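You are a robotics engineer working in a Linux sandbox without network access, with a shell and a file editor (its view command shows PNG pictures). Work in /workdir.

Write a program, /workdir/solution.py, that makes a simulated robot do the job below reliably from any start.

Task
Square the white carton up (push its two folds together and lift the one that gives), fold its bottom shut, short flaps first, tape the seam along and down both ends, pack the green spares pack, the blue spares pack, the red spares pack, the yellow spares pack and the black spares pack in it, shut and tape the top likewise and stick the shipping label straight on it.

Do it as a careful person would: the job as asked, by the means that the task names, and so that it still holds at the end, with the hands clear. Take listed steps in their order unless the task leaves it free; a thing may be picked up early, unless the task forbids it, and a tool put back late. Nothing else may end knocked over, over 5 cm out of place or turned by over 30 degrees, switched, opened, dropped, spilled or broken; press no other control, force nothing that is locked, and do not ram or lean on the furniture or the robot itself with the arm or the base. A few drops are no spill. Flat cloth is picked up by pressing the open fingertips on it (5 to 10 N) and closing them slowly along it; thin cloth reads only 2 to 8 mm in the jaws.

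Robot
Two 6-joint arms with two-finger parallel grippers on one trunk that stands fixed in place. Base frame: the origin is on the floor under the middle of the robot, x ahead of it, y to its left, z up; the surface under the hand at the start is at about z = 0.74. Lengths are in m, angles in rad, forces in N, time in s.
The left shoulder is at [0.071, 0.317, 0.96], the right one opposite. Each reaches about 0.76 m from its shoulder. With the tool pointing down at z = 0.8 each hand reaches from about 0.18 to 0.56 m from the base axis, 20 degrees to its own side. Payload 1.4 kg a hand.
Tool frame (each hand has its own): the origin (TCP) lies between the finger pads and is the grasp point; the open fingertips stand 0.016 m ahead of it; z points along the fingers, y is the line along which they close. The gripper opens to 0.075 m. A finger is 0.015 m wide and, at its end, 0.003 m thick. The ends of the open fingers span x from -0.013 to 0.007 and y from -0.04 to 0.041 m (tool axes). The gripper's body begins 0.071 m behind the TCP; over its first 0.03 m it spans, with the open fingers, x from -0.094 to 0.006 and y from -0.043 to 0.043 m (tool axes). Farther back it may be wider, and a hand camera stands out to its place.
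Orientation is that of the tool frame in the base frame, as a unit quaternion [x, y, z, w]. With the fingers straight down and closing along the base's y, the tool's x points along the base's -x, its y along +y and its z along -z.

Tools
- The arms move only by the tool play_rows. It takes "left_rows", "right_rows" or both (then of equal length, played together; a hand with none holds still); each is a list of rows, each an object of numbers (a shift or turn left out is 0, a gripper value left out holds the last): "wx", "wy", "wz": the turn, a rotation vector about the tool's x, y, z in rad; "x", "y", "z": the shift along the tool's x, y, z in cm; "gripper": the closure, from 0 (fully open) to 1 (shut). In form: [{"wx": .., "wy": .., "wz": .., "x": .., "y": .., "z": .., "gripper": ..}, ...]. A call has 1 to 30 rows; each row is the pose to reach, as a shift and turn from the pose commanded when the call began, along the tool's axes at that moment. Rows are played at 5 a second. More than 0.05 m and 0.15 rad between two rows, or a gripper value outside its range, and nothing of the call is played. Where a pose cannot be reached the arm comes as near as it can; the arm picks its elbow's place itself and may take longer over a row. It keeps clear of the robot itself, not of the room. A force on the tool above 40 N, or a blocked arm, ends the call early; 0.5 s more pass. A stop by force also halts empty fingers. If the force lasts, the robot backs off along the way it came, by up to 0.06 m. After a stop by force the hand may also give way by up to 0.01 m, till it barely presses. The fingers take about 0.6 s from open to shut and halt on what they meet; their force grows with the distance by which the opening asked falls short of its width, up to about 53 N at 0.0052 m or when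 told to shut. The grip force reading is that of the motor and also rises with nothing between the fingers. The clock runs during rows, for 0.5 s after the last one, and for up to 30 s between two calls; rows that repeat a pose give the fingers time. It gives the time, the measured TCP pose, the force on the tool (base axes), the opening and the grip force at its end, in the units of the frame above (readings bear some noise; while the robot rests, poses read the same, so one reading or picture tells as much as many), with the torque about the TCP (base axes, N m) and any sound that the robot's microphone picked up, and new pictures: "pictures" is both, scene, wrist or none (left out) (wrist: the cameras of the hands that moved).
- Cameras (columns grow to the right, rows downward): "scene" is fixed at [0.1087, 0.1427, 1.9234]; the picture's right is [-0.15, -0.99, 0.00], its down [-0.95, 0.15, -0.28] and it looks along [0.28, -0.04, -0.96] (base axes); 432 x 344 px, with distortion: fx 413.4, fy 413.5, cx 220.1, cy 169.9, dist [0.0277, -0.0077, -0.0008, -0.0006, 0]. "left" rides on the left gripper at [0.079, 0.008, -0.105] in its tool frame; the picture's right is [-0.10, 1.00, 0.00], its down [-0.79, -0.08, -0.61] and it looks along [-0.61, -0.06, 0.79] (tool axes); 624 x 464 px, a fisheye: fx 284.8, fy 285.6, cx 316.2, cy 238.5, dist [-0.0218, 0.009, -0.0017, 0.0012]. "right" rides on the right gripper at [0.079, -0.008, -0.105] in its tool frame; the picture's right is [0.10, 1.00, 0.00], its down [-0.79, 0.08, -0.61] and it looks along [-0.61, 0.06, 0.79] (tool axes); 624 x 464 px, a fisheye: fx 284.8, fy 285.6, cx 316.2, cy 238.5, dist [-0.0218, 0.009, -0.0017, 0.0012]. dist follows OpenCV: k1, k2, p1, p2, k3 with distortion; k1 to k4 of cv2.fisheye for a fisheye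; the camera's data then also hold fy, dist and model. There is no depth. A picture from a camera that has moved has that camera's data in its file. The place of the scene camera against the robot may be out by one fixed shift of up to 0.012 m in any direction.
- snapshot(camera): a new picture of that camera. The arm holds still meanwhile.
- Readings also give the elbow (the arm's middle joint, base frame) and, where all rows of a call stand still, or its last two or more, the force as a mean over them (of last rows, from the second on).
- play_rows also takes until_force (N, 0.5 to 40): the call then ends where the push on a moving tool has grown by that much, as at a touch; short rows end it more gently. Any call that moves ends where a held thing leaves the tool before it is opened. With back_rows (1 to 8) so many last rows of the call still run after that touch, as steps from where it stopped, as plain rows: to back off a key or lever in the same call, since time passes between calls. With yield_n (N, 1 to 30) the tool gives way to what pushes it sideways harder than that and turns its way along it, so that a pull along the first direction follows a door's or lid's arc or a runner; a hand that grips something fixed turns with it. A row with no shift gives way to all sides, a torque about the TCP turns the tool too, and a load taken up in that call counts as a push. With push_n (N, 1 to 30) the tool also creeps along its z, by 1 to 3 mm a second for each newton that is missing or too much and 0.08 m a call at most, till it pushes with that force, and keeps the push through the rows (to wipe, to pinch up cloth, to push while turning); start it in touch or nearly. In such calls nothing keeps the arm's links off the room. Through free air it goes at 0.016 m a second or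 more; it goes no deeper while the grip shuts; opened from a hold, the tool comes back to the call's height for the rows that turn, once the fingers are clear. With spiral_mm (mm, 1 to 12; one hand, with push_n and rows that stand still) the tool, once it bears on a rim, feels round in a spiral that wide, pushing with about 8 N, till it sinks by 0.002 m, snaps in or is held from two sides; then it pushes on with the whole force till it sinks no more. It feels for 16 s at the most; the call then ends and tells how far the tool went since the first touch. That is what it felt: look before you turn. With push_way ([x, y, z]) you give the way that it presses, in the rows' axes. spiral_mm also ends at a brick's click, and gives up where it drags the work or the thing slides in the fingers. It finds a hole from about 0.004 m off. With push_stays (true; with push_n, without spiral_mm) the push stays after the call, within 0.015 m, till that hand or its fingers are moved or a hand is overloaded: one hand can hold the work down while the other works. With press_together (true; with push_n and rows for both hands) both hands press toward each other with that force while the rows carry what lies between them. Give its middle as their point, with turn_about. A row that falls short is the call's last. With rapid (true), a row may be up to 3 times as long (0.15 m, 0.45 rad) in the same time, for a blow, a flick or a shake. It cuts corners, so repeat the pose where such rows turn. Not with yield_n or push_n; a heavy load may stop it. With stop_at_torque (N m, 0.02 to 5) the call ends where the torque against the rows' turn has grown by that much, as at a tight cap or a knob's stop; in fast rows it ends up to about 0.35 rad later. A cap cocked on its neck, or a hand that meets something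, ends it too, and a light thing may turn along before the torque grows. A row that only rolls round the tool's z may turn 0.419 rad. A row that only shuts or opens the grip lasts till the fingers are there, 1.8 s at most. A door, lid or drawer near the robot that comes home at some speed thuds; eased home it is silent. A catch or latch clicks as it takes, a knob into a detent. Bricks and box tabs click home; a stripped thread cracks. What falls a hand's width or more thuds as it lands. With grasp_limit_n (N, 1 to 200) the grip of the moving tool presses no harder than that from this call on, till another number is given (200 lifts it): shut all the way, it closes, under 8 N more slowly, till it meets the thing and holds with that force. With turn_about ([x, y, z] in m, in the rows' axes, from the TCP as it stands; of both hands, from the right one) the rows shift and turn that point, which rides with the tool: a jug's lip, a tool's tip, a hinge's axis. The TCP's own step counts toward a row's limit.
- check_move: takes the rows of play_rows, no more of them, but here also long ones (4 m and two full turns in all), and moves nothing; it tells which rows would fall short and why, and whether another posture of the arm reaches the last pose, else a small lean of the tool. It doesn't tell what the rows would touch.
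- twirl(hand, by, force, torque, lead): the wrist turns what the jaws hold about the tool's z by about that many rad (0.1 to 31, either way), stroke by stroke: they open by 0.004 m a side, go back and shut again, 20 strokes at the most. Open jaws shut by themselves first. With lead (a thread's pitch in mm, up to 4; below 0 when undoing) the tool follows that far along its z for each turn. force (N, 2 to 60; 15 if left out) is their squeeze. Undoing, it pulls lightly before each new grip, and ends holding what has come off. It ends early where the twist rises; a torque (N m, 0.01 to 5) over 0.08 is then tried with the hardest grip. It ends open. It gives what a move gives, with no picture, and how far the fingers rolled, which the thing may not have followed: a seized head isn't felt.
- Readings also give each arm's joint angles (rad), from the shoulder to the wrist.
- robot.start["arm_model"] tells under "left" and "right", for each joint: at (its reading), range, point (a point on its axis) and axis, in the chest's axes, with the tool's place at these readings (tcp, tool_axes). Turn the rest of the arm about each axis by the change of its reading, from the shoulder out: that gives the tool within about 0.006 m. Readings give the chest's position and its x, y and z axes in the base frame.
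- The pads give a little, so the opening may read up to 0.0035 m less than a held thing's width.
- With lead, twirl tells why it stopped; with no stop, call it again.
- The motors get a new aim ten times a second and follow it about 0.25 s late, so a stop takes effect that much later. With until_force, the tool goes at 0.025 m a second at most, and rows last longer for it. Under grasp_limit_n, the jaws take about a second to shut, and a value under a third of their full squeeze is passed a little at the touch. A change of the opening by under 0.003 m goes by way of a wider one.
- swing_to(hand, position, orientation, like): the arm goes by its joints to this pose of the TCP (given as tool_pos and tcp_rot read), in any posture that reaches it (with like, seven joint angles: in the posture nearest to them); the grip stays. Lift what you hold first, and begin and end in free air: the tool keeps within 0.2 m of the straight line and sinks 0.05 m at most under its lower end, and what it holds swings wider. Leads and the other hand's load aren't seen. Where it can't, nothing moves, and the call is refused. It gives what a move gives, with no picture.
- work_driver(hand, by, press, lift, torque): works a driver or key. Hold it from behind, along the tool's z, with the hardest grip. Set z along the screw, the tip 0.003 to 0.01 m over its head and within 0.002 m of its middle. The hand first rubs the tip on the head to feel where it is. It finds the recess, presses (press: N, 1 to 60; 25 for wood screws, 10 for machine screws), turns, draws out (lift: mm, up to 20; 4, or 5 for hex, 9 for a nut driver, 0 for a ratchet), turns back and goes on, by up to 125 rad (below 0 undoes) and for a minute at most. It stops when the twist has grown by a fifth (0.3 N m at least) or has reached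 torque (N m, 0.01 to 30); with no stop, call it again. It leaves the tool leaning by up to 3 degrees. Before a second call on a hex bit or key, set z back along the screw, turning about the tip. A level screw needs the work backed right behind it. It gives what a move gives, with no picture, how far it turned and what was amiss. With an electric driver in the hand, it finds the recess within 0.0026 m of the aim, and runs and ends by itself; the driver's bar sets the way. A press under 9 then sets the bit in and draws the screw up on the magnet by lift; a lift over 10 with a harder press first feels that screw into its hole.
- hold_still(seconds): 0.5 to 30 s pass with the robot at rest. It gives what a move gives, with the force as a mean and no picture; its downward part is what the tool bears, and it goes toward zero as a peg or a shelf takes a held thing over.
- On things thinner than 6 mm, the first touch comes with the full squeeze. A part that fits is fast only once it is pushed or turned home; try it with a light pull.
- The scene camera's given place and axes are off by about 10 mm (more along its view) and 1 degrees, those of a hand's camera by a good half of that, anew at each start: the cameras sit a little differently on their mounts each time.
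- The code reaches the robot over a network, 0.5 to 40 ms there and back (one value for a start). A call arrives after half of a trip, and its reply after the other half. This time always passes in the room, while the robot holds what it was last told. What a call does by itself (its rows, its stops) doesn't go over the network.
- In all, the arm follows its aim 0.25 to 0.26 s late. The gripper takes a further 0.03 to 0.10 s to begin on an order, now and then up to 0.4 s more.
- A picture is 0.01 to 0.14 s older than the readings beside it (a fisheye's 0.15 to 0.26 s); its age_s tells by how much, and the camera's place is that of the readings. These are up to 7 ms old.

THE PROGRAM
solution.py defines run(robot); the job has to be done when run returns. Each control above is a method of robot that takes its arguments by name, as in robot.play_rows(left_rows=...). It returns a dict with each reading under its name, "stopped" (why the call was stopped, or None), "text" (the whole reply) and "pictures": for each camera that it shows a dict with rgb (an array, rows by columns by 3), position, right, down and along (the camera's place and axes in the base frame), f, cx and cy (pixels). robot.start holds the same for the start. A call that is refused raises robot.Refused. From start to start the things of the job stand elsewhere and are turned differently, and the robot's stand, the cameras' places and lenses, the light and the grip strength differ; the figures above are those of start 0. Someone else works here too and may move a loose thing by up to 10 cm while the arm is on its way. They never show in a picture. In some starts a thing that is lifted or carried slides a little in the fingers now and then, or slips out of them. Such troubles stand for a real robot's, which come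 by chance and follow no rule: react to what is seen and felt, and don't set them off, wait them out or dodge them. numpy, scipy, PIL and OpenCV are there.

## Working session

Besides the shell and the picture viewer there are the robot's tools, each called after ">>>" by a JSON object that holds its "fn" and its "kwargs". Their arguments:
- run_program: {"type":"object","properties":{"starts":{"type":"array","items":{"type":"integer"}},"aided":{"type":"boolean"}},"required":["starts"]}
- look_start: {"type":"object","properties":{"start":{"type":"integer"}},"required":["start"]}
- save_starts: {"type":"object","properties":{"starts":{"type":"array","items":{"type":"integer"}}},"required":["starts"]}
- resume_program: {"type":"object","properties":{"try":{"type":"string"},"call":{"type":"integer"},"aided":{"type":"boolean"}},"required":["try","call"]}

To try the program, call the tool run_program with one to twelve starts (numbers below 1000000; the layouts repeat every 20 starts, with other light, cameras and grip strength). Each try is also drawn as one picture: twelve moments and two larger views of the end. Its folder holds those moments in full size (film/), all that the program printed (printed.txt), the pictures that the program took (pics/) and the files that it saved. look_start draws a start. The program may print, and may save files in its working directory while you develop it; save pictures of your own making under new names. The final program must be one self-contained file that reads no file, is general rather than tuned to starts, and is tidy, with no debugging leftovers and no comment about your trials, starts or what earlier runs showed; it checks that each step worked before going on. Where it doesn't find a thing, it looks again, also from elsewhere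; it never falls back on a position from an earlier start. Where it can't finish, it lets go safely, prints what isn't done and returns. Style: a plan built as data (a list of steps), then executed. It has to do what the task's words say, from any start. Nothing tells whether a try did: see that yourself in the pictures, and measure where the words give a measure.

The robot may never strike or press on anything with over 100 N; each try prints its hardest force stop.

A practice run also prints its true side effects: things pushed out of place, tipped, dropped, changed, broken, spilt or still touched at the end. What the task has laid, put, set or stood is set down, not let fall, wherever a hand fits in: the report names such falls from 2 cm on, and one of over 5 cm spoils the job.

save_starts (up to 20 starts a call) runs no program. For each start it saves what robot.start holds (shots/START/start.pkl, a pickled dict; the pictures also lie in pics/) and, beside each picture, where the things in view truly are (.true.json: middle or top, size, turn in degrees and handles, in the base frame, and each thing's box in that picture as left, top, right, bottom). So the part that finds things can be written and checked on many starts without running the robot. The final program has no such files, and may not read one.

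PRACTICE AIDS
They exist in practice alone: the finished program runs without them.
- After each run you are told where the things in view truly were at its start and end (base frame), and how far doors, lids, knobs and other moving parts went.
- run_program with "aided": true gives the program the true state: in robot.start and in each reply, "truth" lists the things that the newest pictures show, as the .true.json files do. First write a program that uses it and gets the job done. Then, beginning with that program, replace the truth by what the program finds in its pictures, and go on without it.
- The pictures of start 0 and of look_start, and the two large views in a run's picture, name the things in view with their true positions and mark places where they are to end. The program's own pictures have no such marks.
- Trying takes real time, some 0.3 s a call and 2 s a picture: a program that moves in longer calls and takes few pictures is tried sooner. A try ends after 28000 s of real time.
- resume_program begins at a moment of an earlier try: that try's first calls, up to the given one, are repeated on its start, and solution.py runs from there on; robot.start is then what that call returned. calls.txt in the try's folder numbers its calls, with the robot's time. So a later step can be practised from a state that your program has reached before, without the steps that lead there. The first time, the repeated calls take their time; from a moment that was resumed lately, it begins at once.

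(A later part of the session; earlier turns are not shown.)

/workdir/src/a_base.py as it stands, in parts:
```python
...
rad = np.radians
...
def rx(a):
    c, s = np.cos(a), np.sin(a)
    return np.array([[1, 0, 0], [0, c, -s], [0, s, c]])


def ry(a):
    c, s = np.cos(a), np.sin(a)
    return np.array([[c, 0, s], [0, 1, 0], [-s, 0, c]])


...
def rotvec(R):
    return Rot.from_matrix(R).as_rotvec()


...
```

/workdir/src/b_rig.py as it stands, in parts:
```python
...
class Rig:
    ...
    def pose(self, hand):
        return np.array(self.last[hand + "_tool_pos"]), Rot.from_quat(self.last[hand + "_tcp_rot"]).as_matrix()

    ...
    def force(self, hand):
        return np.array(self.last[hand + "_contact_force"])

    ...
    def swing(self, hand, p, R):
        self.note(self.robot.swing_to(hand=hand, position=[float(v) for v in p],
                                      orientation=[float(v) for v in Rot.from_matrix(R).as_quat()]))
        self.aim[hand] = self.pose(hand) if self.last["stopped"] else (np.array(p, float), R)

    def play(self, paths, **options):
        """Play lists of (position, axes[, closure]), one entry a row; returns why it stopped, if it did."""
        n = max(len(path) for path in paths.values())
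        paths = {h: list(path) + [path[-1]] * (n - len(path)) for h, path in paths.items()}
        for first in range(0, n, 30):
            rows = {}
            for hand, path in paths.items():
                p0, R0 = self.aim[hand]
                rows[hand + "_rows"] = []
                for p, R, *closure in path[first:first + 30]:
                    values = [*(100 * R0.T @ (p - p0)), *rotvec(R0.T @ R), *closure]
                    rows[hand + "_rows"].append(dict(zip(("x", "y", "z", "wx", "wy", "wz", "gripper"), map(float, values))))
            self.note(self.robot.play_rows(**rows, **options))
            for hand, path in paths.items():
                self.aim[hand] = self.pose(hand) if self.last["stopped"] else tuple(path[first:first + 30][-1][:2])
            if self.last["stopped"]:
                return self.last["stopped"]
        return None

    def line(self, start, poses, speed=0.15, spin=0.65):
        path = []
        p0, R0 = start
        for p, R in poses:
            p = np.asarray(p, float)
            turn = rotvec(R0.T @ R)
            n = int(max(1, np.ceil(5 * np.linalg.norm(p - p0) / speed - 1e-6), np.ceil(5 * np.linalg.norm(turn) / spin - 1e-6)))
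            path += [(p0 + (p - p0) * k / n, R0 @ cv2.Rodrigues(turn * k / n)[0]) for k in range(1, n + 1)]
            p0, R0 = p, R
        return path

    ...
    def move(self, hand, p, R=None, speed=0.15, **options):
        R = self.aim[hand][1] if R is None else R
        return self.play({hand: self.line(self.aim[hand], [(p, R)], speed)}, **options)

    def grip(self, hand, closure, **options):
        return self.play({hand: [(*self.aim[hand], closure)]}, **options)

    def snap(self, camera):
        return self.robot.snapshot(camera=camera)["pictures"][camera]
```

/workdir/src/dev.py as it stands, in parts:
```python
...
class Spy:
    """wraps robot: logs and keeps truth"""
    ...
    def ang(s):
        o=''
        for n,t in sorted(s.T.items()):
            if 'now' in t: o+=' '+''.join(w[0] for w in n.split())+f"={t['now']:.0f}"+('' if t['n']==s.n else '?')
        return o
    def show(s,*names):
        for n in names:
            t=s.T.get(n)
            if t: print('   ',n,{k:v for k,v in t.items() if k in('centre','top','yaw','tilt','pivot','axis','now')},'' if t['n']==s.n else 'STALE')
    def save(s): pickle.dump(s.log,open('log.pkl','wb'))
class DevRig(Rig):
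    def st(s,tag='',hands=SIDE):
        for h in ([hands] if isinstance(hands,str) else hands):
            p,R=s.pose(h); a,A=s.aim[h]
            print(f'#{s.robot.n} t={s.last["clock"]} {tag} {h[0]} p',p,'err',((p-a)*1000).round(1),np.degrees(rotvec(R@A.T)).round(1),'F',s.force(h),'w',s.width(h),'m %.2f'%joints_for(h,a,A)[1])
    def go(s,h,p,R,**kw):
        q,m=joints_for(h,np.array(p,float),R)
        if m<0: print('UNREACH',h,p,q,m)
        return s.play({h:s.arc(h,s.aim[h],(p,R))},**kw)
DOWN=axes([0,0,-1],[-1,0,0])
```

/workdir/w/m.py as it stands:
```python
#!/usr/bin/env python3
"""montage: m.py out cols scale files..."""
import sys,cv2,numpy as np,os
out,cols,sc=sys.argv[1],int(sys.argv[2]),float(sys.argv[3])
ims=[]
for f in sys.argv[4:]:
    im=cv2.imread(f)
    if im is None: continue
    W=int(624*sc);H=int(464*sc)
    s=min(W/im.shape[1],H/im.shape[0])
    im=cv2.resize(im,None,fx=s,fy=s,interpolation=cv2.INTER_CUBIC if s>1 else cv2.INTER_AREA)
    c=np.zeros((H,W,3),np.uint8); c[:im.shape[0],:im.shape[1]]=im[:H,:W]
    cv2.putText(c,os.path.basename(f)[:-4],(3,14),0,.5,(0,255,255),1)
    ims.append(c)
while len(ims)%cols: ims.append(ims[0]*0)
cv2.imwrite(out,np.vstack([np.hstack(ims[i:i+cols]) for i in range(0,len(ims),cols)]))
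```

>>> {"fn": "run_program", "kwargs": {"starts": [19], "aided": true}}

```text
start 19: the program ran to its end; ended at 33 s after 31 calls; force stops 4, the hardest at 57 N; side effects: ship carton left is still touched; picture: runs/006_start19/film.png
truly, at the start (base frame, m): white carton middle [0.4, 0.14, 0.742], turned -90.0 degrees; spares pack middle [0.382, 0.518, 0.76], turned -97.0 degrees; white carton inside top [0.355, 0.14, 0.828], turned -90.0 degrees; spares pack middle [0.264, 0.4, 0.756], turned -23.0 degrees; spares pack middle [0.488, 0.441, 0.753], turned -74.0 degrees; spares pack middle [0.598, 0.386, 0.755], turned 80.0 degrees; spares pack middle [0.48, 0.308, 0.752], turned 174.0 degrees; shipping label middle [0.505, -0.405, 0.815], turned -90.0 degrees; white carton back bottom flap middle [0.306, -0.03, 0.752], turned to 0.0 degrees (shut 90.0, open 0.0); white carton back wall middle [0.4, -0.03, 0.752], turned to 178.0 degrees (shut 90.0, open 0.0); white carton front bottom flap middle [0.306, 0.14, 0.742], turned to 0.0 degrees (shut 90.0, open 0.0); white carton left bottom flap middle [0.31, 0.175, 0.749], turned to 0.0 degrees (shut 90.0, open 0.0); white carton back top flap middle [0.494, -0.03, 0.752], turned to 0.0 degrees (shut 90.0, open 0.0); white carton left wall middle [0.4, 0.175, 0.749], turned to 2.0 degrees (shut 90.0, open 0.0); white carton front top flap middle [0.494, 0.14, 0.742], turned to 0.0 degrees (shut 90.0, open 0.0); white carton left top flap middle [0.49, 0.175, 0.749], turned to 0.0 degrees (shut 90.0, open 0.0)
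truly, at the end (base frame, m): white carton middle [0.403, 0.135, 0.742], turned -89.0 degrees; spares pack middle [0.382, 0.518, 0.76], turned -97.0 degrees; white carton inside top [0.359, 0.135, 0.828], turned -89.0 degrees; spares pack middle [0.264, 0.4, 0.756], turned -23.0 degrees; spares pack middle [0.488, 0.441, 0.753], turned -74.0 degrees; spares pack middle [0.598, 0.386, 0.755], turned 80.0 degrees; spares pack middle [0.48, 0.308, 0.752], turned 174.0 degrees; shipping label middle [0.505, -0.405, 0.815], turned -90.0 degrees; white carton left wall middle [0.403, 0.17, 0.749], turned to 2.0 degrees (shut 90.0, open 0.0); white carton left bottom flap middle [0.313, 0.169, 0.749], turned to 0.0 degrees (shut 90.0, open 0.0); white carton back wall middle [0.405, -0.035, 0.752], turned to 178.0 degrees (shut 90.0, open 0.0); white carton back bottom flap middle [0.311, -0.036, 0.752], turned to 0.0 degrees (shut 90.0, open 0.0); red tape gun middle [0.413, -0.256, 0.769], turned 2.0 degrees; white carton front bottom flap middle [0.31, 0.134, 0.742], turned to 0.2 degrees (shut 90.0, open 0.0); white carton left top flap middle [0.493, 0.171, 0.749], turned to 0.0 degrees (shut 90.0, open 0.0); white carton back top flap middle [0.499, -0.034, 0.752], turned to 0.0 degrees (shut 90.0, open 0.0)
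truly, parts that move: white carton back bottom flap turns from 90 (shut) to 0 (open) degrees: 0 at the start, 0 to 0 on the way, 0 at the end; white carton back wall turns from 90 (shut) to 0 (open) degrees: 178 at the start, 178 to 178 on the way, 178 at the end; white carton front bottom flap turns from 90 (shut) to 0 (open) degrees: 0 at the start, 0 to 0.2 on the way, 0.2 at the end; white carton left bottom flap turns from 90 (shut) to 0 (open) degrees: 0 at the start, 0 to 0 on the way, 0 at the end; white carton back top flap turns from 90 (shut) to 0 (open) degrees: 0 at the start, 0 to 0 on the way, 0 at the end; white carton left wall turns from 90 (shut) to 0 (open) degrees: 2 at the start, 2 to 2 on the way, 2 at the end; white carton front top flap turns from 90 (shut) to 0 (open) degrees: 0 at the start, 0 to 0 on the way, -0 at the end; white carton left top flap turns from 90 (shut) to 0 (open) degrees: 0 at the start, 0 to 0 on the way, 0 at the end
 [ 0.375 -0.142  0.782] err [-0.4  0.4 -1.7] [-0.1 -0.2  0.7] F [ 1.  -0.6 -3. ] w 0.0 m 0.51
 bbf=0 btf=0? bw=178 fbf=0 ftf=0? lbf=0 ltf=0? lw=2 rbf=-0 rw=2 [0.401, 0.095, 0.75]
#14 t=16.5 20 r p [ 0.376 -0.135  0.805] err [ 0.2  1.8 -0.6] [ 0.7 -0.7  1. ] F [ 0.2 -0.9 -2.8] w 0.0 m 0.54
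 bbf=0 btf=0? bw=178 fbf=0 ftf=0? lbf=0 ltf=0? lw=2 rbf=-0 rw=2 [0.401, 0.095, 0.75]
#17 t=17.9 30 r p [ 0.376 -0.122  0.83 ] err [-0.   2.6 -0.9] [ 0.6 -0.6  1. ] F [ 0.2 -0.8 -2. ] w 0.0 m 0.59
 bbf=0 btf=0? bw=178 fbf=0 ftf=0? lbf=0 ltf=0? lw=2 rbf=-0 rw=2 [0.401, 0.095, 0.75]
#18 t=19.7 45 r p [ 0.375 -0.097  0.863] err [-0.5  1.7 -1.5] [ 0.5 -0.4  1.1] F [ 0.5 -1.  -2.6] w 0.0 m 0.70
 bbf=0 btf=0? bw=178 fbf=0 ftf=0? lbf=0 ltf=0 lw=2 rbf=-0 rw=2 [0.401, 0.095, 0.75]
#19 t=21.4 60 r p [ 0.375 -0.064  0.891] err [-1.1  1.9  0.1] [ 0.7 -0.5  1.2] F [-0.8 -1.  -1.6] w 0.0 m 0.83
 bbf=0 btf=0? bw=178 fbf=0 ftf=0? lbf=0 ltf=0 lw=2 rbf=-0 rw=2 [0.401, 0.095, 0.75]
  #22 STOP stopped in row 4 (left hand): the force on the tool passed its limit at 42 N (the readings are from after the stop); the commanded pose is now the measured one
#22 t=22.7 75 r p [ 0.375 -0.052  0.896] err [0. 0. 0.] [0. 0. 0.] F [ 2.7  2.8 -0.5] w 0.0 m 0.87
 bbf=0 btf=0 bw=178 fbf=0 ftf=-0 lbf=0 ltf=0 lw=2 rbf=-0? rw=2? [0.401, 0.093, 0.75]
#23 t=25.1 90 r p [0.376 0.018 0.917] err [-0.3  2.6  4.8] [ 1.2 -1.2  1.5] F [-2.2 -3.6 -0.8] w 0.0 m 1.11
 bbf=0 btf=0 bw=178 fbf=0 ftf=-0 lbf=0 ltf=0 lw=2 rbf=-0? rw=2? [0.404, 0.087, 0.75]
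#26 t=26.5 80 r p [ 0.376 -0.014  0.91 ] err [-0.1 -1.4  0.5] [-0.1 -0.2 -0. ] F [ 3.1  3.4 -1. ] w 0.0 m 1.02
 bbf=0 btf=0 bw=178 fbf=0 ftf=-0 lbf=0 ltf=0 lw=2 rbf=-0? rw=2? [0.404, 0.087, 0.75]
#27 t=27.8 70 r p [ 0.375 -0.04   0.902] err [-0.7 -0.3 -0.4] [ 0.  -0.2 -0. ] F [1.9 2.7 0.1] w 0.0 m 0.92
 bbf=0 btf=0 bw=178 fbf=0 ftf=-0 lbf=0 ltf=0 lw=2 rbf=-0? rw=2? [0.404, 0.087, 0.75]
#28 t=29.1 60 r p [ 0.375 -0.066  0.89 ] err [-0.5 -0.5 -0.8] [-0.   0.  -0.1] F [2.6 3.  0.3] w 0.0 m 0.83
 bbf=0 btf=0 bw=178 fbf=0 ftf=-0 lbf=0 ltf=0 lw=2 rbf=-0? rw=2? [0.404, 0.086, 0.75]
#29 t=30.9 45 r p [ 0.376 -0.099  0.866] err [-0.3  0.4  1.1] [ 0.1 -0.1 -0.1] F [0.8 1.6 0.9] w 0.0 m 0.70
 bbf=0 btf=0 bw=178 fbf=0 ftf=-0 lbf=0 ltf=0 lw=2 rbf=-0? rw=2? [0.404, 0.086, 0.75]
#30 t=32.6 30 r p [ 0.377 -0.125  0.832] err [ 1.  -0.1  1.1] [ 0.1 -0.1  0.1] F [-0.1  0.4  2.1] w 0.0 m 0.59
 bbf=0 btf=0 bw=178 fbf=0 ftf=-0? lbf=0 ltf=0 lw=2 rbf=-0? rw=2? [0.404, 0.085, 0.75]
24.972333669662476
```

```bash
cd /workdir; head -20 runs/006_start19/printed.txt | cut -c1-190; p=runs/006_start19/pics; w/m.py w/a.png 3 .8 $(ls $p/*.png | tail -n +5 | head -3)
```

```text
#6 t=7.3  l p [0.379 0.278 0.816] err [-0.8  1.6  0.9] [ 0.6  0.4 -0.3] F [0.1 0.5 1.6] w 0.0 m 0.79
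#6 t=7.3  r p [ 0.372 -0.171  0.81 ] err [-3.6 -4.1 -2.6] [-1.3  1.2  0.1] F [ 0.8 -0.5  2.7] w 0.0 m 0.51
  #8 STOP stopped in row 6 (right hand): the force on the tool passed its limit at 57 N (the readings are from after the stop); the commanded pose is now the measured one
#8 t=10.8  l p [0.376 0.277 0.761] err [-4.   1.1  5.3] [ 0.6  1.3 -0.3] F [-1.   1.3  6.2] w 0.0 m 0.73
#8 t=10.8  r p [ 0.37  -0.169  0.768] err [0. 0. 0.] [0. 0. 0.] F [-4.7 -5.5 17. ] w 0.0 m 0.47
#9 t=11.8  l p [0.375 0.271 0.761] err [-4.4 13.9  4.6] [ 4.6  1.2 -1.1] F [-3.1  5.5  9.2] w 0.0 m 0.73
 bbf=0 btf=0? bw=178 fbf=0 ftf=0 lbf=0 ltf=0 lw=2
    left wall {'centre': [0.4, 0.175, 0.749], 'axis': [-1.0, 0.0, 0.0], 'pivot': [0.4, 0.09, 0.75], 'now': 2.0} 
  #10 STOP stopped in row 4 (right hand): the force on the tool passed its limit at 46 N (the readings are from after the stop); the commanded pose is now the measured one
#10 t=13.0  l p [0.375 0.272 0.761] err [-4.2 14.8  5.2] [ 4.7  1.2 -0.6] F [-0.2  1.1  4. ] w 0.0 m 0.73
#10 t=13.0  r p [ 0.37  -0.169  0.768] err [0. 0. 0.] [0. 0. 0.] F [-4.  -3.6 14.7] w 0.0 m 0.47
 bbf=0 btf=0? bw=178 fbf=0 ftf=0 lbf=0 ltf=0 lw=2
    left wall {'centre': [0.4, 0.175, 0.749], 'axis': [-1.0, 0.0, 0.0], 'pivot': [0.4, 0.09, 0.75], 'now': 2.0} 
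  #12 STOP stopped in row 3 (right hand): the force on the tool passed its limit at 48 N (the readings are from after the stop); the commanded pose is now the measured one
#12 t=14.1 6 r p [ 0.37  -0.168  0.768] err [0. 0. 0.] [0. 0. 0.] F [-2.6 -1.3 10.8] w 0.0 m 0.48
 bbf=0? btf=0? bw=178 fbf=0 ftf=0? lbf=0 ltf=0 lw=2 rbf=-0 rw=2 [0.4, 0.09, 0.75]
#13 t=15.4 12 r p [ 0.375 -0.142  0.782] err [-0.4  0.4 -1.7] [-0.1 -0.2  0.7] F [ 1.  -0.6 -3. ] w 0.0 m 0.51
 bbf=0 btf=0? bw=178 fbf=0 ftf=0? lbf=0 ltf=0? lw=2 rbf=-0 rw=2 [0.401, 0.095, 0.75]
#14 t=16.5 20 r p [ 0.376 -0.135  0.805] err [ 0.2  1.8 -0.6] [ 0.7 -0.7  1. ] F [ 0.2 -0.9 -2.8] w 0.0 m 0.54
 bbf=0 btf=0? bw=178 fbf=0 ftf=0? lbf=0 ltf=0? lw=2 rbf=-0 rw=2 [0.401, 0.095, 0.75]
```

View /workdir/w/a.png

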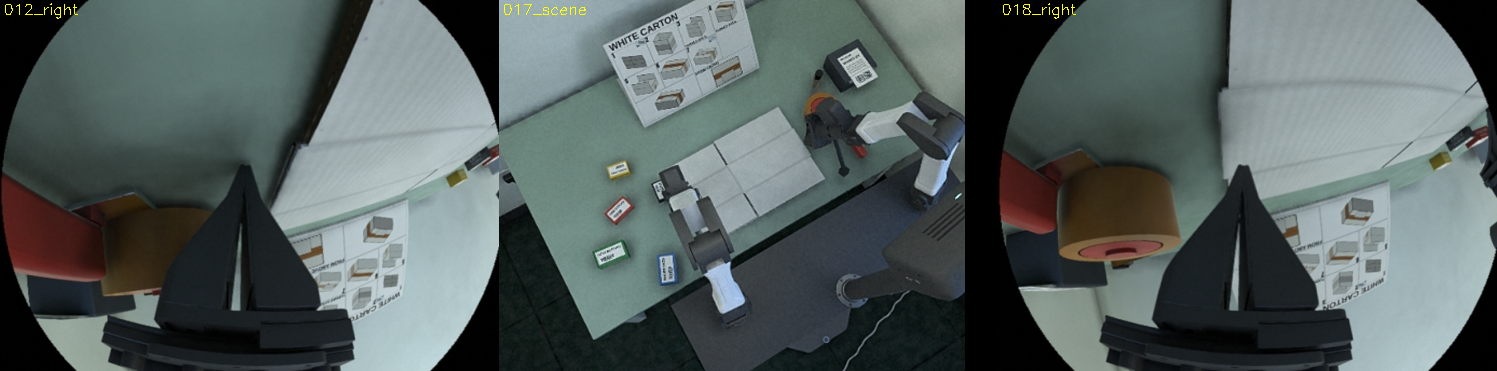

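```bash
cd /workdir; cat > solution.py <<'E'
import sys; sys.path.insert(0,'/workdir/src')
from dev import *
def run(robot):
    S=Spy(robot); g=DevRig(S)
    g.swing('right',[0.3,-0.3,0.95],DOWN); g.swing('left',[0.3,0.4,0.95],DOWN)
    g.snap('scene')
    RL=rx(rad(-5))@ry(rad(-20))@DOWN; RR=rx(rad(20))@ry(rad(-25))@DOWN
    g.play({'left':[(*g.aim['left'],1)],'right':[(*g.aim['right'],1)]})
    def tcp(tip,R): return np.array(tip)-0.016*R[:,2]
    X=0.385
    g.go('left',tcp([X,0.275,0.775],RL),RL); g.go('right',tcp([X,-0.158,0.775],RR),RR); g.st()
    g.move('left',tcp([X,0.275,0.73],RL),speed=.015,until_force=6);g.st('','left'); g.move('right',tcp([X,-0.158,0.73],RR),speed=.015,until_force=6); g.st('','right')
    zl=g.pose('left')[0][2]+0.016*RL[2,2]+0.002; zr=g.pose('right')[0][2]+0.016*RR[2,2]+0.002; print(zl,zr)
    g.move('left',tcp([X,0.256,zl],RL),speed=.05); g.st('','left'); print(S.ang()); S.show('left wall')
    g.move('right',tcp([X,-0.134,zr],RR),speed=.02); g.st(); print(S.ang()); S.show('left wall'); g.snap('right')
    def at(a,r=0.160): return np.array([X,0.024-r*np.cos(rad(a)),zr-.004+r*np.sin(rad(a))])
    def step(a):
        R=rx(rad(-np.clip(a-35,5,55)))@ry(rad(-20))@DOWN
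        g.play({'right':g.line(g.aim['right'],[(tcp(at(a),RR),RR)],.04),'left':g.line(g.aim['left'],[(tcp([X,0.256+min(a,60)/6000,zl+a/9000],R),R)],.04)})
        print(a,S.ang(),S.T['left wall']['pivot'],g.force('right'))
    for a in [6,12,20,30,45,60,75,90]:
        step(a)
        if a in(20,60,90): g.snap('scene'); g.snap('right')
        if a==20 and S.T['left wall']['now']<5: return
    for a in [80,70,60,45,30]: step(a)
    g.snap('scene')
    S.save(); print(time.time()-S.t0)
E
```

```text
(no output)
```

>>> {"fn": "run_program", "kwargs": {"starts": [19], "aided": true}}

```text
start 19: the program ran to its end; ended at 19 s after 16 calls; force stops 0; side effects: ship carton right is still touched; ship carton left is still touched; picture: runs/007_start19/film.png
truly, at the start (base frame, m): white carton middle [0.4, 0.14, 0.742], turned -90.0 degrees; spares pack middle [0.382, 0.518, 0.76], turned -97.0 degrees; white carton inside top [0.355, 0.14, 0.828], turned -90.0 degrees; spares pack middle [0.264, 0.4, 0.756], turned -23.0 degrees; spares pack middle [0.488, 0.441, 0.753], turned -74.0 degrees; spares pack middle [0.598, 0.386, 0.755], turned 80.0 degrees; spares pack middle [0.48, 0.308, 0.752], turned 174.0 degrees; shipping label middle [0.505, -0.405, 0.815], turned -90.0 degrees; white carton back bottom flap middle [0.306, -0.03, 0.752], turned to 0.0 degrees (shut 90.0, open 0.0); white carton back wall middle [0.4, -0.03, 0.752], turned to 178.0 degrees (shut 90.0, open 0.0); white carton front bottom flap middle [0.306, 0.14, 0.742], turned to 0.0 degrees (shut 90.0, open 0.0); white carton left bottom flap middle [0.31, 0.175, 0.749], turned to 0.0 degrees (shut 90.0, open 0.0); white carton back top flap middle [0.494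, -0.03, 0.752], turned to 0.0 degrees (shut 90.0, open 0.0); white carton left wall middle [0.4, 0.175, 0.749], turned to 2.0 degrees (shut 90.0, open 0.0); white carton front top flap middle [0.494, 0.14, 0.742], turned to 0.0 degrees (shut 90.0, open 0.0); white carton left top flap middle [0.49, 0.175, 0.749], turned to 0.0 degrees (shut 90.0, open 0.0)
truly, at the end (base frame, m): white carton middle [0.401, 0.146, 0.754], turned -90.0 degrees; spares pack middle [0.382, 0.518, 0.76], turned -97.0 degrees; white carton inside top [0.356, 0.155, 0.841], turned -90.0 degrees; spares pack middle [0.264, 0.4, 0.756], turned -23.0 degrees; spares pack middle [0.488, 0.441, 0.753], turned -74.0 degrees; spares pack middle [0.598, 0.386, 0.755], turned 80.0 degrees; spares pack middle [0.48, 0.308, 0.752], turned 174.0 degrees; shipping label middle [0.505, -0.405, 0.815], turned -90.0 degrees; white carton left wall middle [0.401, 0.182, 0.758], turned to 2.0 degrees (shut 90.0, open 0.0); white carton right wall middle [0.4, -0.058, 0.779], turned to 2.0 degrees (shut 90.0, open 0.0); white carton left bottom flap middle [0.311, 0.182, 0.758], turned to 0.0 degrees (shut 90.0, open 0.0); white carton right bottom flap middle [0.31, -0.057, 0.779], turned to -0.0 degrees (shut 90.0, open 0.0); red tape gun middle [0.413, -0.256, 0.769], turned 2.0 degrees; white carton back wall middle [0.4, -0.022, 0.782], turned to 178.0 degrees (shut 90.0, open 0.0); white carton front bottom flap middle [0.307, 0.146, 0.754], turned to 0.0 degrees (shut 90.0, open 0.0); white carton left top flap middle [0.491, 0.182, 0.757], turned to 0.0 degrees (shut 90.0, open 0.0)
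truly, parts that move: white carton back bottom flap turns from 90 (shut) to 0 (open) degrees: 0 at the start, 0 to 0 on the way, 0 at the end; white carton back wall turns from 90 (shut) to 0 (open) degrees: 178 at the start, 178 to 178 on the way, 178 at the end; white carton front bottom flap turns from 90 (shut) to 0 (open) degrees: 0 at the start, 0 to 0 on the way, 0 at the end; white carton left bottom flap turns from 90 (shut) to 0 (open) degrees: 0 at the start, 0 to 0 on the way, 0 at the end; white carton back top flap turns from 90 (shut) to 0 (open) degrees: 0 at the start, 0 to 0 on the way, 0 at the end; white carton left wall turns from 90 (shut) to 0 (open) degrees: 2 at the start, 2 to 2 on the way, 2 at the end; white carton front top flap turns from 90 (shut) to 0 (open) degrees: 0 at the start, 0 to 0 on the way, 0 at the end; white carton left top flap turns from 90 (shut) to 0 (open) degrees: 0 at the start, 0 to 0 on the way, 0 at the end
#6 t=7.3  l p [0.379 0.279 0.791] err [-0.2  2.2  1.2] [ 0.6  0.3 -0.3] F [-0.4  0.   1.7] w 0.0 m 0.76
#6 t=7.3  r p [ 0.371 -0.169  0.786] err [-6.8 -6.2 -2.3] [-1.6  1.8  0.5] F [ 0.3 -0.3  2.3] w 0.0 m 0.67
  #7 STOP stopped in row 12 (left hand): the force on the tool changed by as much as was asked; the commanded pose now lies on the row's line, as far along as the tool got
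#7 t=10.3  l p [0.377 0.278 0.762] err [0. 0. 0.] [0. 0. 0.] F [1.  0.4 4.5] w 0.0 m 0.74
  #8 STOP stopped in row 10 (right hand): the force on the tool changed by as much as was asked; the commanded pose now lies on the row's line, as far along as the tool got
#8 t=13.0  r p [ 0.377 -0.166  0.766] err [0. 0. 0.] [0. 0. 0.] F [-2.  -0.5  0.7] w 0.0 m 0.66
0.7494221310933942 0.7542735881657737
#9 t=14.1  l p [0.381 0.257 0.765] err [ 1.8 -0.1  0.8] [-0.  -0.7 -0.4] F [-2.5  1.4  0.8] w 0.0 m 0.75
 bbf=0 btf=0? bw=178 fbf=0 ftf=0 lbf=0 ltf=0 lw=2
    left wall {'centre': [0.401, 0.173, 0.749], 'axis': [-1.0, 0.0, 0.0], 'pivot': [0.4, 0.088, 0.75], 'now': 2.0} 
#10 t=16.0  l p [0.381 0.257 0.765] err [ 1.7 -0.1  0.7] [-0.1 -0.6 -0.2] F [-3.3  0.6  2.2] w 0.0 m 0.75
#10 t=16.0  r p [ 0.376 -0.16   0.764] err [ -2.  -21.4  -3.7] [-5.6 -0.4  0. ] F [ -6.8 -14.9  24.8] w 0.0 m 0.70
 bbf=0 btf=0? bw=178 fbf=0 ftf=0 lbf=0 ltf=0 lw=2
    left wall {'centre': [0.4, 0.172, 0.749], 'axis': [-1.0, 0.0, 0.0], 'pivot': [0.4, 0.087, 0.75], 'now': 2.0} 
6  bbf=0? btf=0? bw=178 fbf=0 ftf=0? lbf=0 ltf=0 lw=2 rbf=-0 rw=2 [0.401, 0.089, 0.752] [ 2.2  0.5 -3.3]
12  bbf=0? btf=0? bw=178 fbf=0 ftf=0? lbf=0 ltf=0 lw=2 rbf=-0 rw=2 [0.401, 0.093, 0.759] [ 0.6 -1.6 -3.2]
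20  bbf=0? btf=0? bw=178 fbf=0 ftf=0? lbf=0 ltf=0 lw=2 rbf=-0 rw=2 [0.401, 0.097, 0.768] [-0.2 -2.5 -4. ]
```

```bash
cd /workdir; python3 - <<'E'
s=open('src/b_rig.py').read()
s=s.replace('''            for hand, path in paths.items():
                self.aim[hand] = self.pose(hand) if self.last["stopped"] else tuple(path[first:first + 30][-1][:2])
''','''            for hand, path in paths.items():
                self.aim[hand] = self.aim_after(hand, [self.aim[hand]] + path[first:first + 30])
''')
s=s.replace('''    def line(self''','''    def aim_after(self, hand, path):
        why = self.last["stopped"]
        if not why:
            return tuple(path[-1][:2])
        row = re.search(r"row (\\d+)", why)
        if not row or "row's line" not in why:
            return self.pose(hand)
        (a, A, *_), (b, B, *_) = path[int(row[1]) - 1], path[int(row[1])]
        share = np.dot(self.pose(hand)[0] - a, b - a) / max(np.dot(b - a, b - a), 1e-9)
        return a + share * (b - a), A @ cv2.Rodrigues(rotvec(A.T @ B) * np.clip(share, 0, 1))[0]

    def line(self''')
s='import re\n'+s
open('src/b_rig.py','w').write(s)
E
cat > solution.py <<'E'
import sys; sys.path.insert(0,'/workdir/src')
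from dev import *
def run(robot):
    S=Spy(robot); g=DevRig(S)
    g.swing('right',[0.3,-0.3,0.95],DOWN); g.swing('left',[0.3,0.4,0.95],DOWN)
    g.snap('scene')
    RL=rx(rad(-5))@ry(rad(-20))@DOWN; RR=rx(rad(20))@ry(rad(-25))@DOWN
    g.play({'left':[(*g.aim['left'],1)],'right':[(*g.aim['right'],1)]})
    def tcp(tip,R): return np.array(tip)-0.016*R[:,2]
    X=0.39
    g.go('left',tcp([X,0.275,0.775],RL),RL); g.go('right',tcp([X,-0.158,0.775],RR),RR)
    zl,zr=0.749,0.757
    g.move('left',tcp([X,0.27,zl],RL),speed=.03); g.move('right',tcp([X,-0.158,zr],RR),speed=.03)
    g.move('left',tcp([X,0.256,zl],RL),speed=.05); g.snap('right')
    def rep(t): print(t,'lw',S.T['left wall']['now'],S.T['left wall']['pivot'],'F',g.force('left'),g.force('right'),'p',g.pose('left')[0][1:],g.pose('right')[0][1:])
    g.move('right',tcp([X,-0.146,zr],RR),speed=.02); rep(0)
    for k in range(1,9):
        g.play({'right':g.line(g.aim['right'],[(tcp([X,-0.146+.004*k,zr+.002*k],RR),RR)],.02),'left':g.line(g.aim['left'],[(tcp([X,0.256-.003*k,zl],RL),RL)],.02)}); rep(k)
        if S.T['left wall']['now']>8: break
    g.snap('scene');g.snap('left'); g.snap('right')
    if S.T['left wall']['now']<5: return
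    yl=0.256-.003*k; y0=-0.146+.004*k
    def at(a,r=0.160): return np.array([X,y0+r-r*np.cos(rad(a)),zr-.004+r*np.sin(rad(a))])
    def step(a):
        R=rx(rad(-np.clip(a-35,5,55)))@ry(rad(-20))@DOWN
        g.play({'right':g.line(g.aim['right'],[(tcp(at(a),RR),RR)],.04),'left':g.line(g.aim['left'],[(tcp([X,yl+min(a,60)/1500,zl+a/9000],R),R)],.04)})
        rep(a)
    for a in [20,30,45,60,75,90]:
        step(a)
        if a in(60,90): g.snap('scene'); g.snap('right')
    for a in [80,70,60,45,30]: step(a)
    g.snap('scene')
    S.save(); print(time.time()-S.t0)
E
```

```text
(no output)
```

>>> {"fn": "run_program", "kwargs": {"starts": [19], "aided": true}}

```text
start 19: the program ran to its end; ended at 20 s after 22 calls; force stops 0; side effects: ship carton right is still touched; ship carton left is still touched; picture: runs/008_start19/film.png
truly, at the start (base frame, m): white carton middle [0.4, 0.14, 0.742], turned -90.0 degrees; spares pack middle [0.382, 0.518, 0.76], turned -97.0 degrees; white carton inside top [0.355, 0.14, 0.828], turned -90.0 degrees; spares pack middle [0.264, 0.4, 0.756], turned -23.0 degrees; spares pack middle [0.488, 0.441, 0.753], turned -74.0 degrees; spares pack middle [0.598, 0.386, 0.755], turned 80.0 degrees; spares pack middle [0.48, 0.308, 0.752], turned 174.0 degrees; shipping label middle [0.505, -0.405, 0.815], turned -90.0 degrees; white carton back bottom flap middle [0.306, -0.03, 0.752], turned to 0.0 degrees (shut 90.0, open 0.0); white carton back wall middle [0.4, -0.03, 0.752], turned to 178.0 degrees (shut 90.0, open 0.0); white carton front bottom flap middle [0.306, 0.14, 0.742], turned to 0.0 degrees (shut 90.0, open 0.0); white carton left bottom flap middle [0.31, 0.175, 0.749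], turned to 0.0 degrees (shut 90.0, open 0.0); white carton back top flap middle [0.494, -0.03, 0.752], turned to 0.0 degrees (shut 90.0, open 0.0); white carton left wall middle [0.4, 0.175, 0.749], turned to 2.0 degrees (shut 90.0, open 0.0); white carton front top flap middle [0.494, 0.14, 0.742], turned to 0.0 degrees (shut 90.0, open 0.0); white carton left top flap middle [0.49, 0.175, 0.749], turned to 0.0 degrees (shut 90.0, open 0.0)
truly, at the end (base frame, m): white carton middle [0.4, 0.14, 0.743], turned -90.0 degrees; spares pack middle [0.382, 0.518, 0.76], turned -97.0 degrees; white carton inside top [0.355, 0.141, 0.83], turned -90.0 degrees; spares pack middle [0.264, 0.4, 0.756], turned -23.0 degrees; spares pack middle [0.488, 0.441, 0.753], turned -74.0 degrees; spares pack middle [0.598, 0.386, 0.755], turned 80.0 degrees; spares pack middle [0.48, 0.308, 0.752], turned 174.0 degrees; shipping label middle [0.505, -0.405, 0.815], turned -90.0 degrees; white carton left wall middle [0.4, 0.175, 0.75], turned to 2.0 degrees (shut 90.0, open 0.0); white carton right wall middle [0.398, -0.065, 0.748], turned to 2.0 degrees (shut 90.0, open 0.0); white carton left bottom flap middle [0.31, 0.176, 0.75], turned to 0.0 degrees (shut 90.0, open 0.0); red tape gun middle [0.413, -0.256, 0.769], turned 2.0 degrees; white carton right bottom flap middle [0.308, -0.064, 0.748], turned to -0.0 degrees (shut 90.0, open 0.0); white carton back wall middle [0.398, -0.03, 0.755], turned to 178.0 degrees (shut 90.0, open 0.0); white carton left top flap middle [0.49, 0.174, 0.75], turned to 0.0 degrees (shut 90.0, open 0.0); white carton front bottom flap middle [0.306, 0.141, 0.743], turned to 0.0 degrees (shut 90.0, open 0.0)
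truly, parts that move: white carton back bottom flap turns from 90 (shut) to 0 (open) degrees: 0 at the start, 0 to 0 on the way, 0 at the end; white carton back wall turns from 90 (shut) to 0 (open) degrees: 178 at the start, 178 to 178 on the way, 178 at the end; white carton front bottom flap turns from 90 (shut) to 0 (open) degrees: 0 at the start, 0 to 0 on the way, 0 at the end; white carton left bottom flap turns from 90 (shut) to 0 (open) degrees: 0 at the start, 0 to 0 on the way, 0 at the end; white carton back top flap turns from 90 (shut) to 0 (open) degrees: 0 at the start, 0 to 0 on the way, 0 at the end; white carton left wall turns from 90 (shut) to 0 (open) degrees: 2 at the start, 2 to 2 on the way, 2 at the end; white carton front top flap turns from 90 (shut) to 0 (open) degrees: 0 at the start, 0 to 0 on the way, 0 at the end; white carton left top flap turns from 90 (shut) to 0 (open) degrees: 0 at the start, 0 to 0 on the way, 0 at the end
0 lw 2.0 [0.4, 0.088, 0.75] F [-2.8  1.6  2.2] [-2.5 -0.9  2. ] p [0.258 0.764] [-0.153  0.771]
1 lw 2.0 [0.401, 0.087, 0.75] F [-2.4  2.1  1.9] [-0.9 -1.9 -0.5] p [0.256 0.764] [-0.15   0.771]
2 lw 2.0 [0.401, 0.088, 0.75] F [-3.1  3.8  3. ] [ 1.4 -2.4 -0.8] p [0.256 0.764] [-0.15   0.771]
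3 lw 2.0 [0.401, 0.088, 0.75] F [-3.2  3.2  2.7] [ 0.3 -3.3 -2.4] p [0.255 0.764] [-0.149  0.771]
4 lw 2.0 [0.4, 0.088, 0.75] F [-3.9  4.7  0.5] [ 0.7 -4.1 -4.6] p [0.255 0.764] [-0.147  0.772]
5 lw 2.0 [0.4, 0.088, 0.75] F [-4.5  6.3  3. ] [ 0.4 -5.1 -2.7] p [0.255 0.764] [-0.146  0.773]
6 lw 2.0 [0.4, 0.089, 0.751] F [-2.5  6.7  1.9] [-1.2 -5.9 -2.4] p [0.255 0.764] [-0.145  0.774]
7 lw 2.0 [0.4, 0.09, 0.751] F [-3.   7.6  1. ] [ 0.5 -7.  -3.5] p [0.254 0.764] [-0.143  0.776]
8 lw 2.0 [0.399, 0.09, 0.752] F [-1.9  9.1  1.4] [ 0.5 -8.9 -3.9] p [0.255 0.764] [-0.142  0.777]
```

```bash
cd /workdir; python3 - <<'E'
s=open('solution.py').read()
s=s.replace("for k in range(1,9):","for k in range(4,29,2):").replace("zr+.002*k","zr+.0015*k").replace("0.256-.003*k,zl]","0.256-.0035*k,zl]")
s=s.replace("    yl=0.256-.003*k; y0=-0.146+.004*k","    yl=0.25; y0=-0.136")
s=s.replace("for a in [20,30,45","for a in [45").replace("yl+min(a,60)/1500","yl+min(a,60)/6000")
open('solution.py','w').write(s)
E
```

```text
(no output)
```

>>> {"fn": "run_program", "kwargs": {"starts": [19], "aided": true}}

```text
start 19: the program ran to its end; ended at 27 s after 27 calls; force stops 0; side effects: ship carton back is still touched; ship carton left is still touched; picture: runs/009_start19/film.png
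truly, at the start (base frame, m): white carton middle [0.4, 0.14, 0.742], turned -90.0 degrees; spares pack middle [0.382, 0.518, 0.76], turned -97.0 degrees; white carton inside top [0.355, 0.14, 0.828], turned -90.0 degrees; spares pack middle [0.264, 0.4, 0.756], turned -23.0 degrees; spares pack middle [0.488, 0.441, 0.753], turned -74.0 degrees; spares pack middle [0.598, 0.386, 0.755], turned 80.0 degrees; spares pack middle [0.48, 0.308, 0.752], turned 174.0 degrees; shipping label middle [0.505, -0.405, 0.815], turned -90.0 degrees; white carton back bottom flap middle [0.306, -0.03, 0.752], turned to 0.0 degrees (shut 90.0, open 0.0); white carton back wall middle [0.4, -0.03, 0.752], turned to 178.0 degrees (shut 90.0, open 0.0); white carton front bottom flap middle [0.306, 0.14, 0.742], turned to 0.0 degrees (shut 90.0, open 0.0); white carton left bottom flap middle [0.31, 0.175, 0.749], turned to 0.0 degrees (shut 90.0, open 0.0); white carton back top flap middle [0.494, -0.03, 0.752], turned to 0.0 degrees (shut 90.0, open 0.0); white carton left wall middle [0.4, 0.175, 0.749], turned to 2.0 degrees (shut 90.0, open 0.0); white carton front top flap middle [0.494, 0.14, 0.742], turned to 0.0 degrees (shut 90.0, open 0.0); white carton left top flap middle [0.49, 0.175, 0.749], turned to 0.0 degrees (shut 90.0, open 0.0)
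truly, at the end (base frame, m): white carton middle [0.381, 0.135, 0.75], turned -92.0 degrees; spares pack middle [0.382, 0.518, 0.76], turned -97.0 degrees; white carton inside top [0.339, 0.139, 0.838], turned -92.0 degrees; spares pack middle [0.264, 0.4, 0.756], turned -23.0 degrees; spares pack middle [0.488, 0.441, 0.753], turned -74.0 degrees; spares pack middle [0.598, 0.386, 0.755], turned 80.0 degrees; spares pack middle [0.48, 0.308, 0.752], turned 174.0 degrees; shipping label middle [0.505, -0.405, 0.815], turned -90.0 degrees; white carton left wall middle [0.382, 0.17, 0.756], turned to 2.1 degrees (shut 90.0, open 0.0); white carton left bottom flap middle [0.292, 0.173, 0.758], turned to 0.0 degrees (shut 90.0, open 0.0); white carton right bottom flap middle [0.286, -0.067, 0.764], turned to -0.0 degrees (shut 90.0, open 0.0); white carton back wall middle [0.377, -0.035, 0.767], turned to 177.9 degrees (shut 90.0, open 0.0); red tape gun middle [0.413, -0.256, 0.769], turned 2.0 degrees; white carton left top flap middle [0.472, 0.168, 0.753], turned to 0.0 degrees (shut 90.0, open 0.0); white carton front bottom flap middle [0.287, 0.137, 0.753], turned to 0.0 degrees (shut 90.0, open 0.0); white carton back bottom flap middle [0.283, -0.032, 0.77], turned to 0.0 degrees (shut 90.0, open 0.0)
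truly, parts that move: white carton back bottom flap turns from 90 (shut) to 0 (open) degrees: 0 at the start, 0 to 0 on the way, 0 at the end; white carton back wall turns from 90 (shut) to 0 (open) degrees: 178 at the start, 177.9 to 178 on the way, 177.9 at the end; white carton front bottom flap turns from 90 (shut) to 0 (open) degrees: 0 at the start, 0 to 0 on the way, 0 at the end; white carton left bottom flap turns from 90 (shut) to 0 (open) degrees: 0 at the start, 0 to 0 on the way, 0 at the end; white carton back top flap turns from 90 (shut) to 0 (open) degrees: 0 at the start, 0 to 0 on the way, 0 at the end; white carton left wall turns from 90 (shut) to 0 (open) degrees: 2 at the start, 2 to 2.1 on the way, 2.1 at the end; white carton front top flap turns from 90 (shut) to 0 (open) degrees: 0 at the start, 0 to 0 on the way, 0 at the end; white carton left top flap turns from 90 (shut) to 0 (open) degrees: 0 at the start, 0 to 0 on the way, 0 at the end
0 lw 2.0 [0.4, 0.088, 0.75] F [-2.   1.5  2.5] [-2.5 -1.   2. ] p [0.258 0.764] [-0.153  0.771]
4 lw 2.0 [0.401, 0.088, 0.75] F [-2.5  5.3  4.6] [-0.7 -5.1 -1.4] p [0.254 0.764] [-0.148  0.772]
6 lw 2.0 [0.4, 0.088, 0.75] F [-3.1  8.1  5.2] [-0.8 -7.7 -1.4] p [0.253 0.764] [-0.146  0.772]
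8 lw 2.0 [0.399, 0.088, 0.75] F [-2.5  9.7  1.9] [-0.4 -9.5 -3.8] p [0.252 0.764] [-0.144  0.772]
10 lw 2.0 [0.398, 0.088, 0.75] F [-2.9 11.6  1.5] [ -0.3 -12.   -3.1] p [0.25  0.763] [-0.142  0.773]
12 lw 2.0 [0.397, 0.088, 0.75] F [-2.1 13.9  3.1] [ -0.3 -12.8  -2.5] p [0.249 0.763] [-0.141  0.773]
14 lw 2.0 [0.395, 0.088, 0.751] F [-1.8 16.3  1.9] [ -0.2 -15.   -4.2] p [0.248 0.763] [-0.14   0.774]
16 lw 2.1 [0.394, 0.089, 0.752] F [-3.7 18.5  1.2] [  0.1 -17.3  -2.2] p [0.247 0.762] [-0.138  0.776]
18 lw 2.1 [0.391, 0.088, 0.753] F [-3.2 20.4  0.4] [ -0.8 -19.   -2.5] p [0.245 0.763] [-0.137  0.778]
20 lw 2.1 [0.389, 0.088, 0.754] F [-2.3 21.8 -1.1] [ -1.6 -23.   -1. ] p [0.244 0.762] [-0.136  0.78 ]
22 lw 2.1 [0.386, 0.087, 0.756] F [-3.9 23.7 -0.1] [ -3.  -25.6   0.6] p [0.242 0.763] [-0.135  0.782]
24 lw 2.1 [0.384, 0.087, 0.757] F [-2.7 26.4 -0.5] [ -3.4 -26.8   1.7] p [0.24  0.763] [-0.134  0.784]
26 lw 2.1 [0.382, 0.086, 0.759] F [-2.  29.3  0.5] [ -3.4 -29.2   2.5] p [0.238 0.763] [-0.135  0.786]
28 lw 2.1 [0.38, 0.085, 0.76] F [-3.2 30.1 -1.1] [ -3.9 -31.7   0.8] p [0.236 0.763] [-0.134  0.789]
```

```bash
cd /workdir; cat >> src/dev.py <<'E'
def tcp(tip,R): return np.array(tip)-0.016*R[:,2]
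def tipof(p,R): return p+0.016*R[:,2]
def resync(g):
    for h in SIDE: g.swing(h,*g.pose(h))
E
cat > solution.py <<'E'
import sys; sys.path.insert(0,'/workdir/src')
from dev import *
def run(robot):
    S=Spy(robot); g=DevRig(S)
    g.swing('right',[0.3,-0.3,0.95],DOWN); g.swing('left',[0.3,0.4,0.95],DOWN)
    h=np.array([0.34,-0.277,0.775])
    g.go('right',h+[0,0,.06],DOWN); g.move('right',h); g.grip('right',1); g.move('right',h+[0,0,.1])
    R=rz(rad(-90))@DOWN; g.go('right',[0.28,-0.33,0.87],R); g.move('right',[0.28,-0.33,0.78],speed=.05); g.grip('right',0); g.move('right',[0.28,-0.33,0.87])
    RL=rx(rad(-45))@DOWN; RR=rx(rad(45))@DOWN
    g.play({'left':[(*g.aim['left'],1)],'right':[(*g.aim['right'],1)]})
    X=0.40
    g.go('left',tcp([X,0.275,0.775],RL),RL); g.go('right',tcp([X,-0.165,0.775],RR),RR)
    g.move('left',tcp([X,0.275,0.73],RL),speed=.015,until_force=6); g.move('right',tcp([X,-0.165,0.73],RR),speed=.015,until_force=6)
    zl=tipof(*g.pose('left'))[2]; zr=tipof(*g.pose('right'))[2]; print(zl,zr)
    g.snap('right')
    def rep(t): print(t,'lw',S.T['left wall']['now'],S.T['left wall']['pivot'],'F',g.force('left'),g.force('right'),'p',tipof(*g.pose('left'))[1:],tipof(*g.pose('right'))[1:])
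    def both(dl,dr,hl,hr,f=0):
        # wrist bends by f*0.018 rad: pre-rotate about the knuckle
        P={}
        for h,t,R,s in(('left',[X,0.26-dl,zl+hl],RL,-1),('right',[X,-0.15+dr,zr+hr],RR,1)):
            p=tcp(t,R); k=p-R@[CRANK,0,HAND]; Q=rx(s*f*0.0129)
            P[h]=g.line(g.aim[h],[(k+Q@(p-k)+[0,s*f*0.0014,0],Q@R)],.04)
        g.play(P)
    for hr in [0.006,0.008,0.004,0.010]:
        both(-.01,-.01,.001,hr); both(.0,.0,.001,hr); rep(hr)
        for f in [5,12,20,28]:
            both(.0,.0,.001,hr,f); rep(f)
            if S.T['left wall']['now']>5: g.snap('scene'); return
        g.snap('right'); g.snap('left')
E
```

```text
(no output)
```

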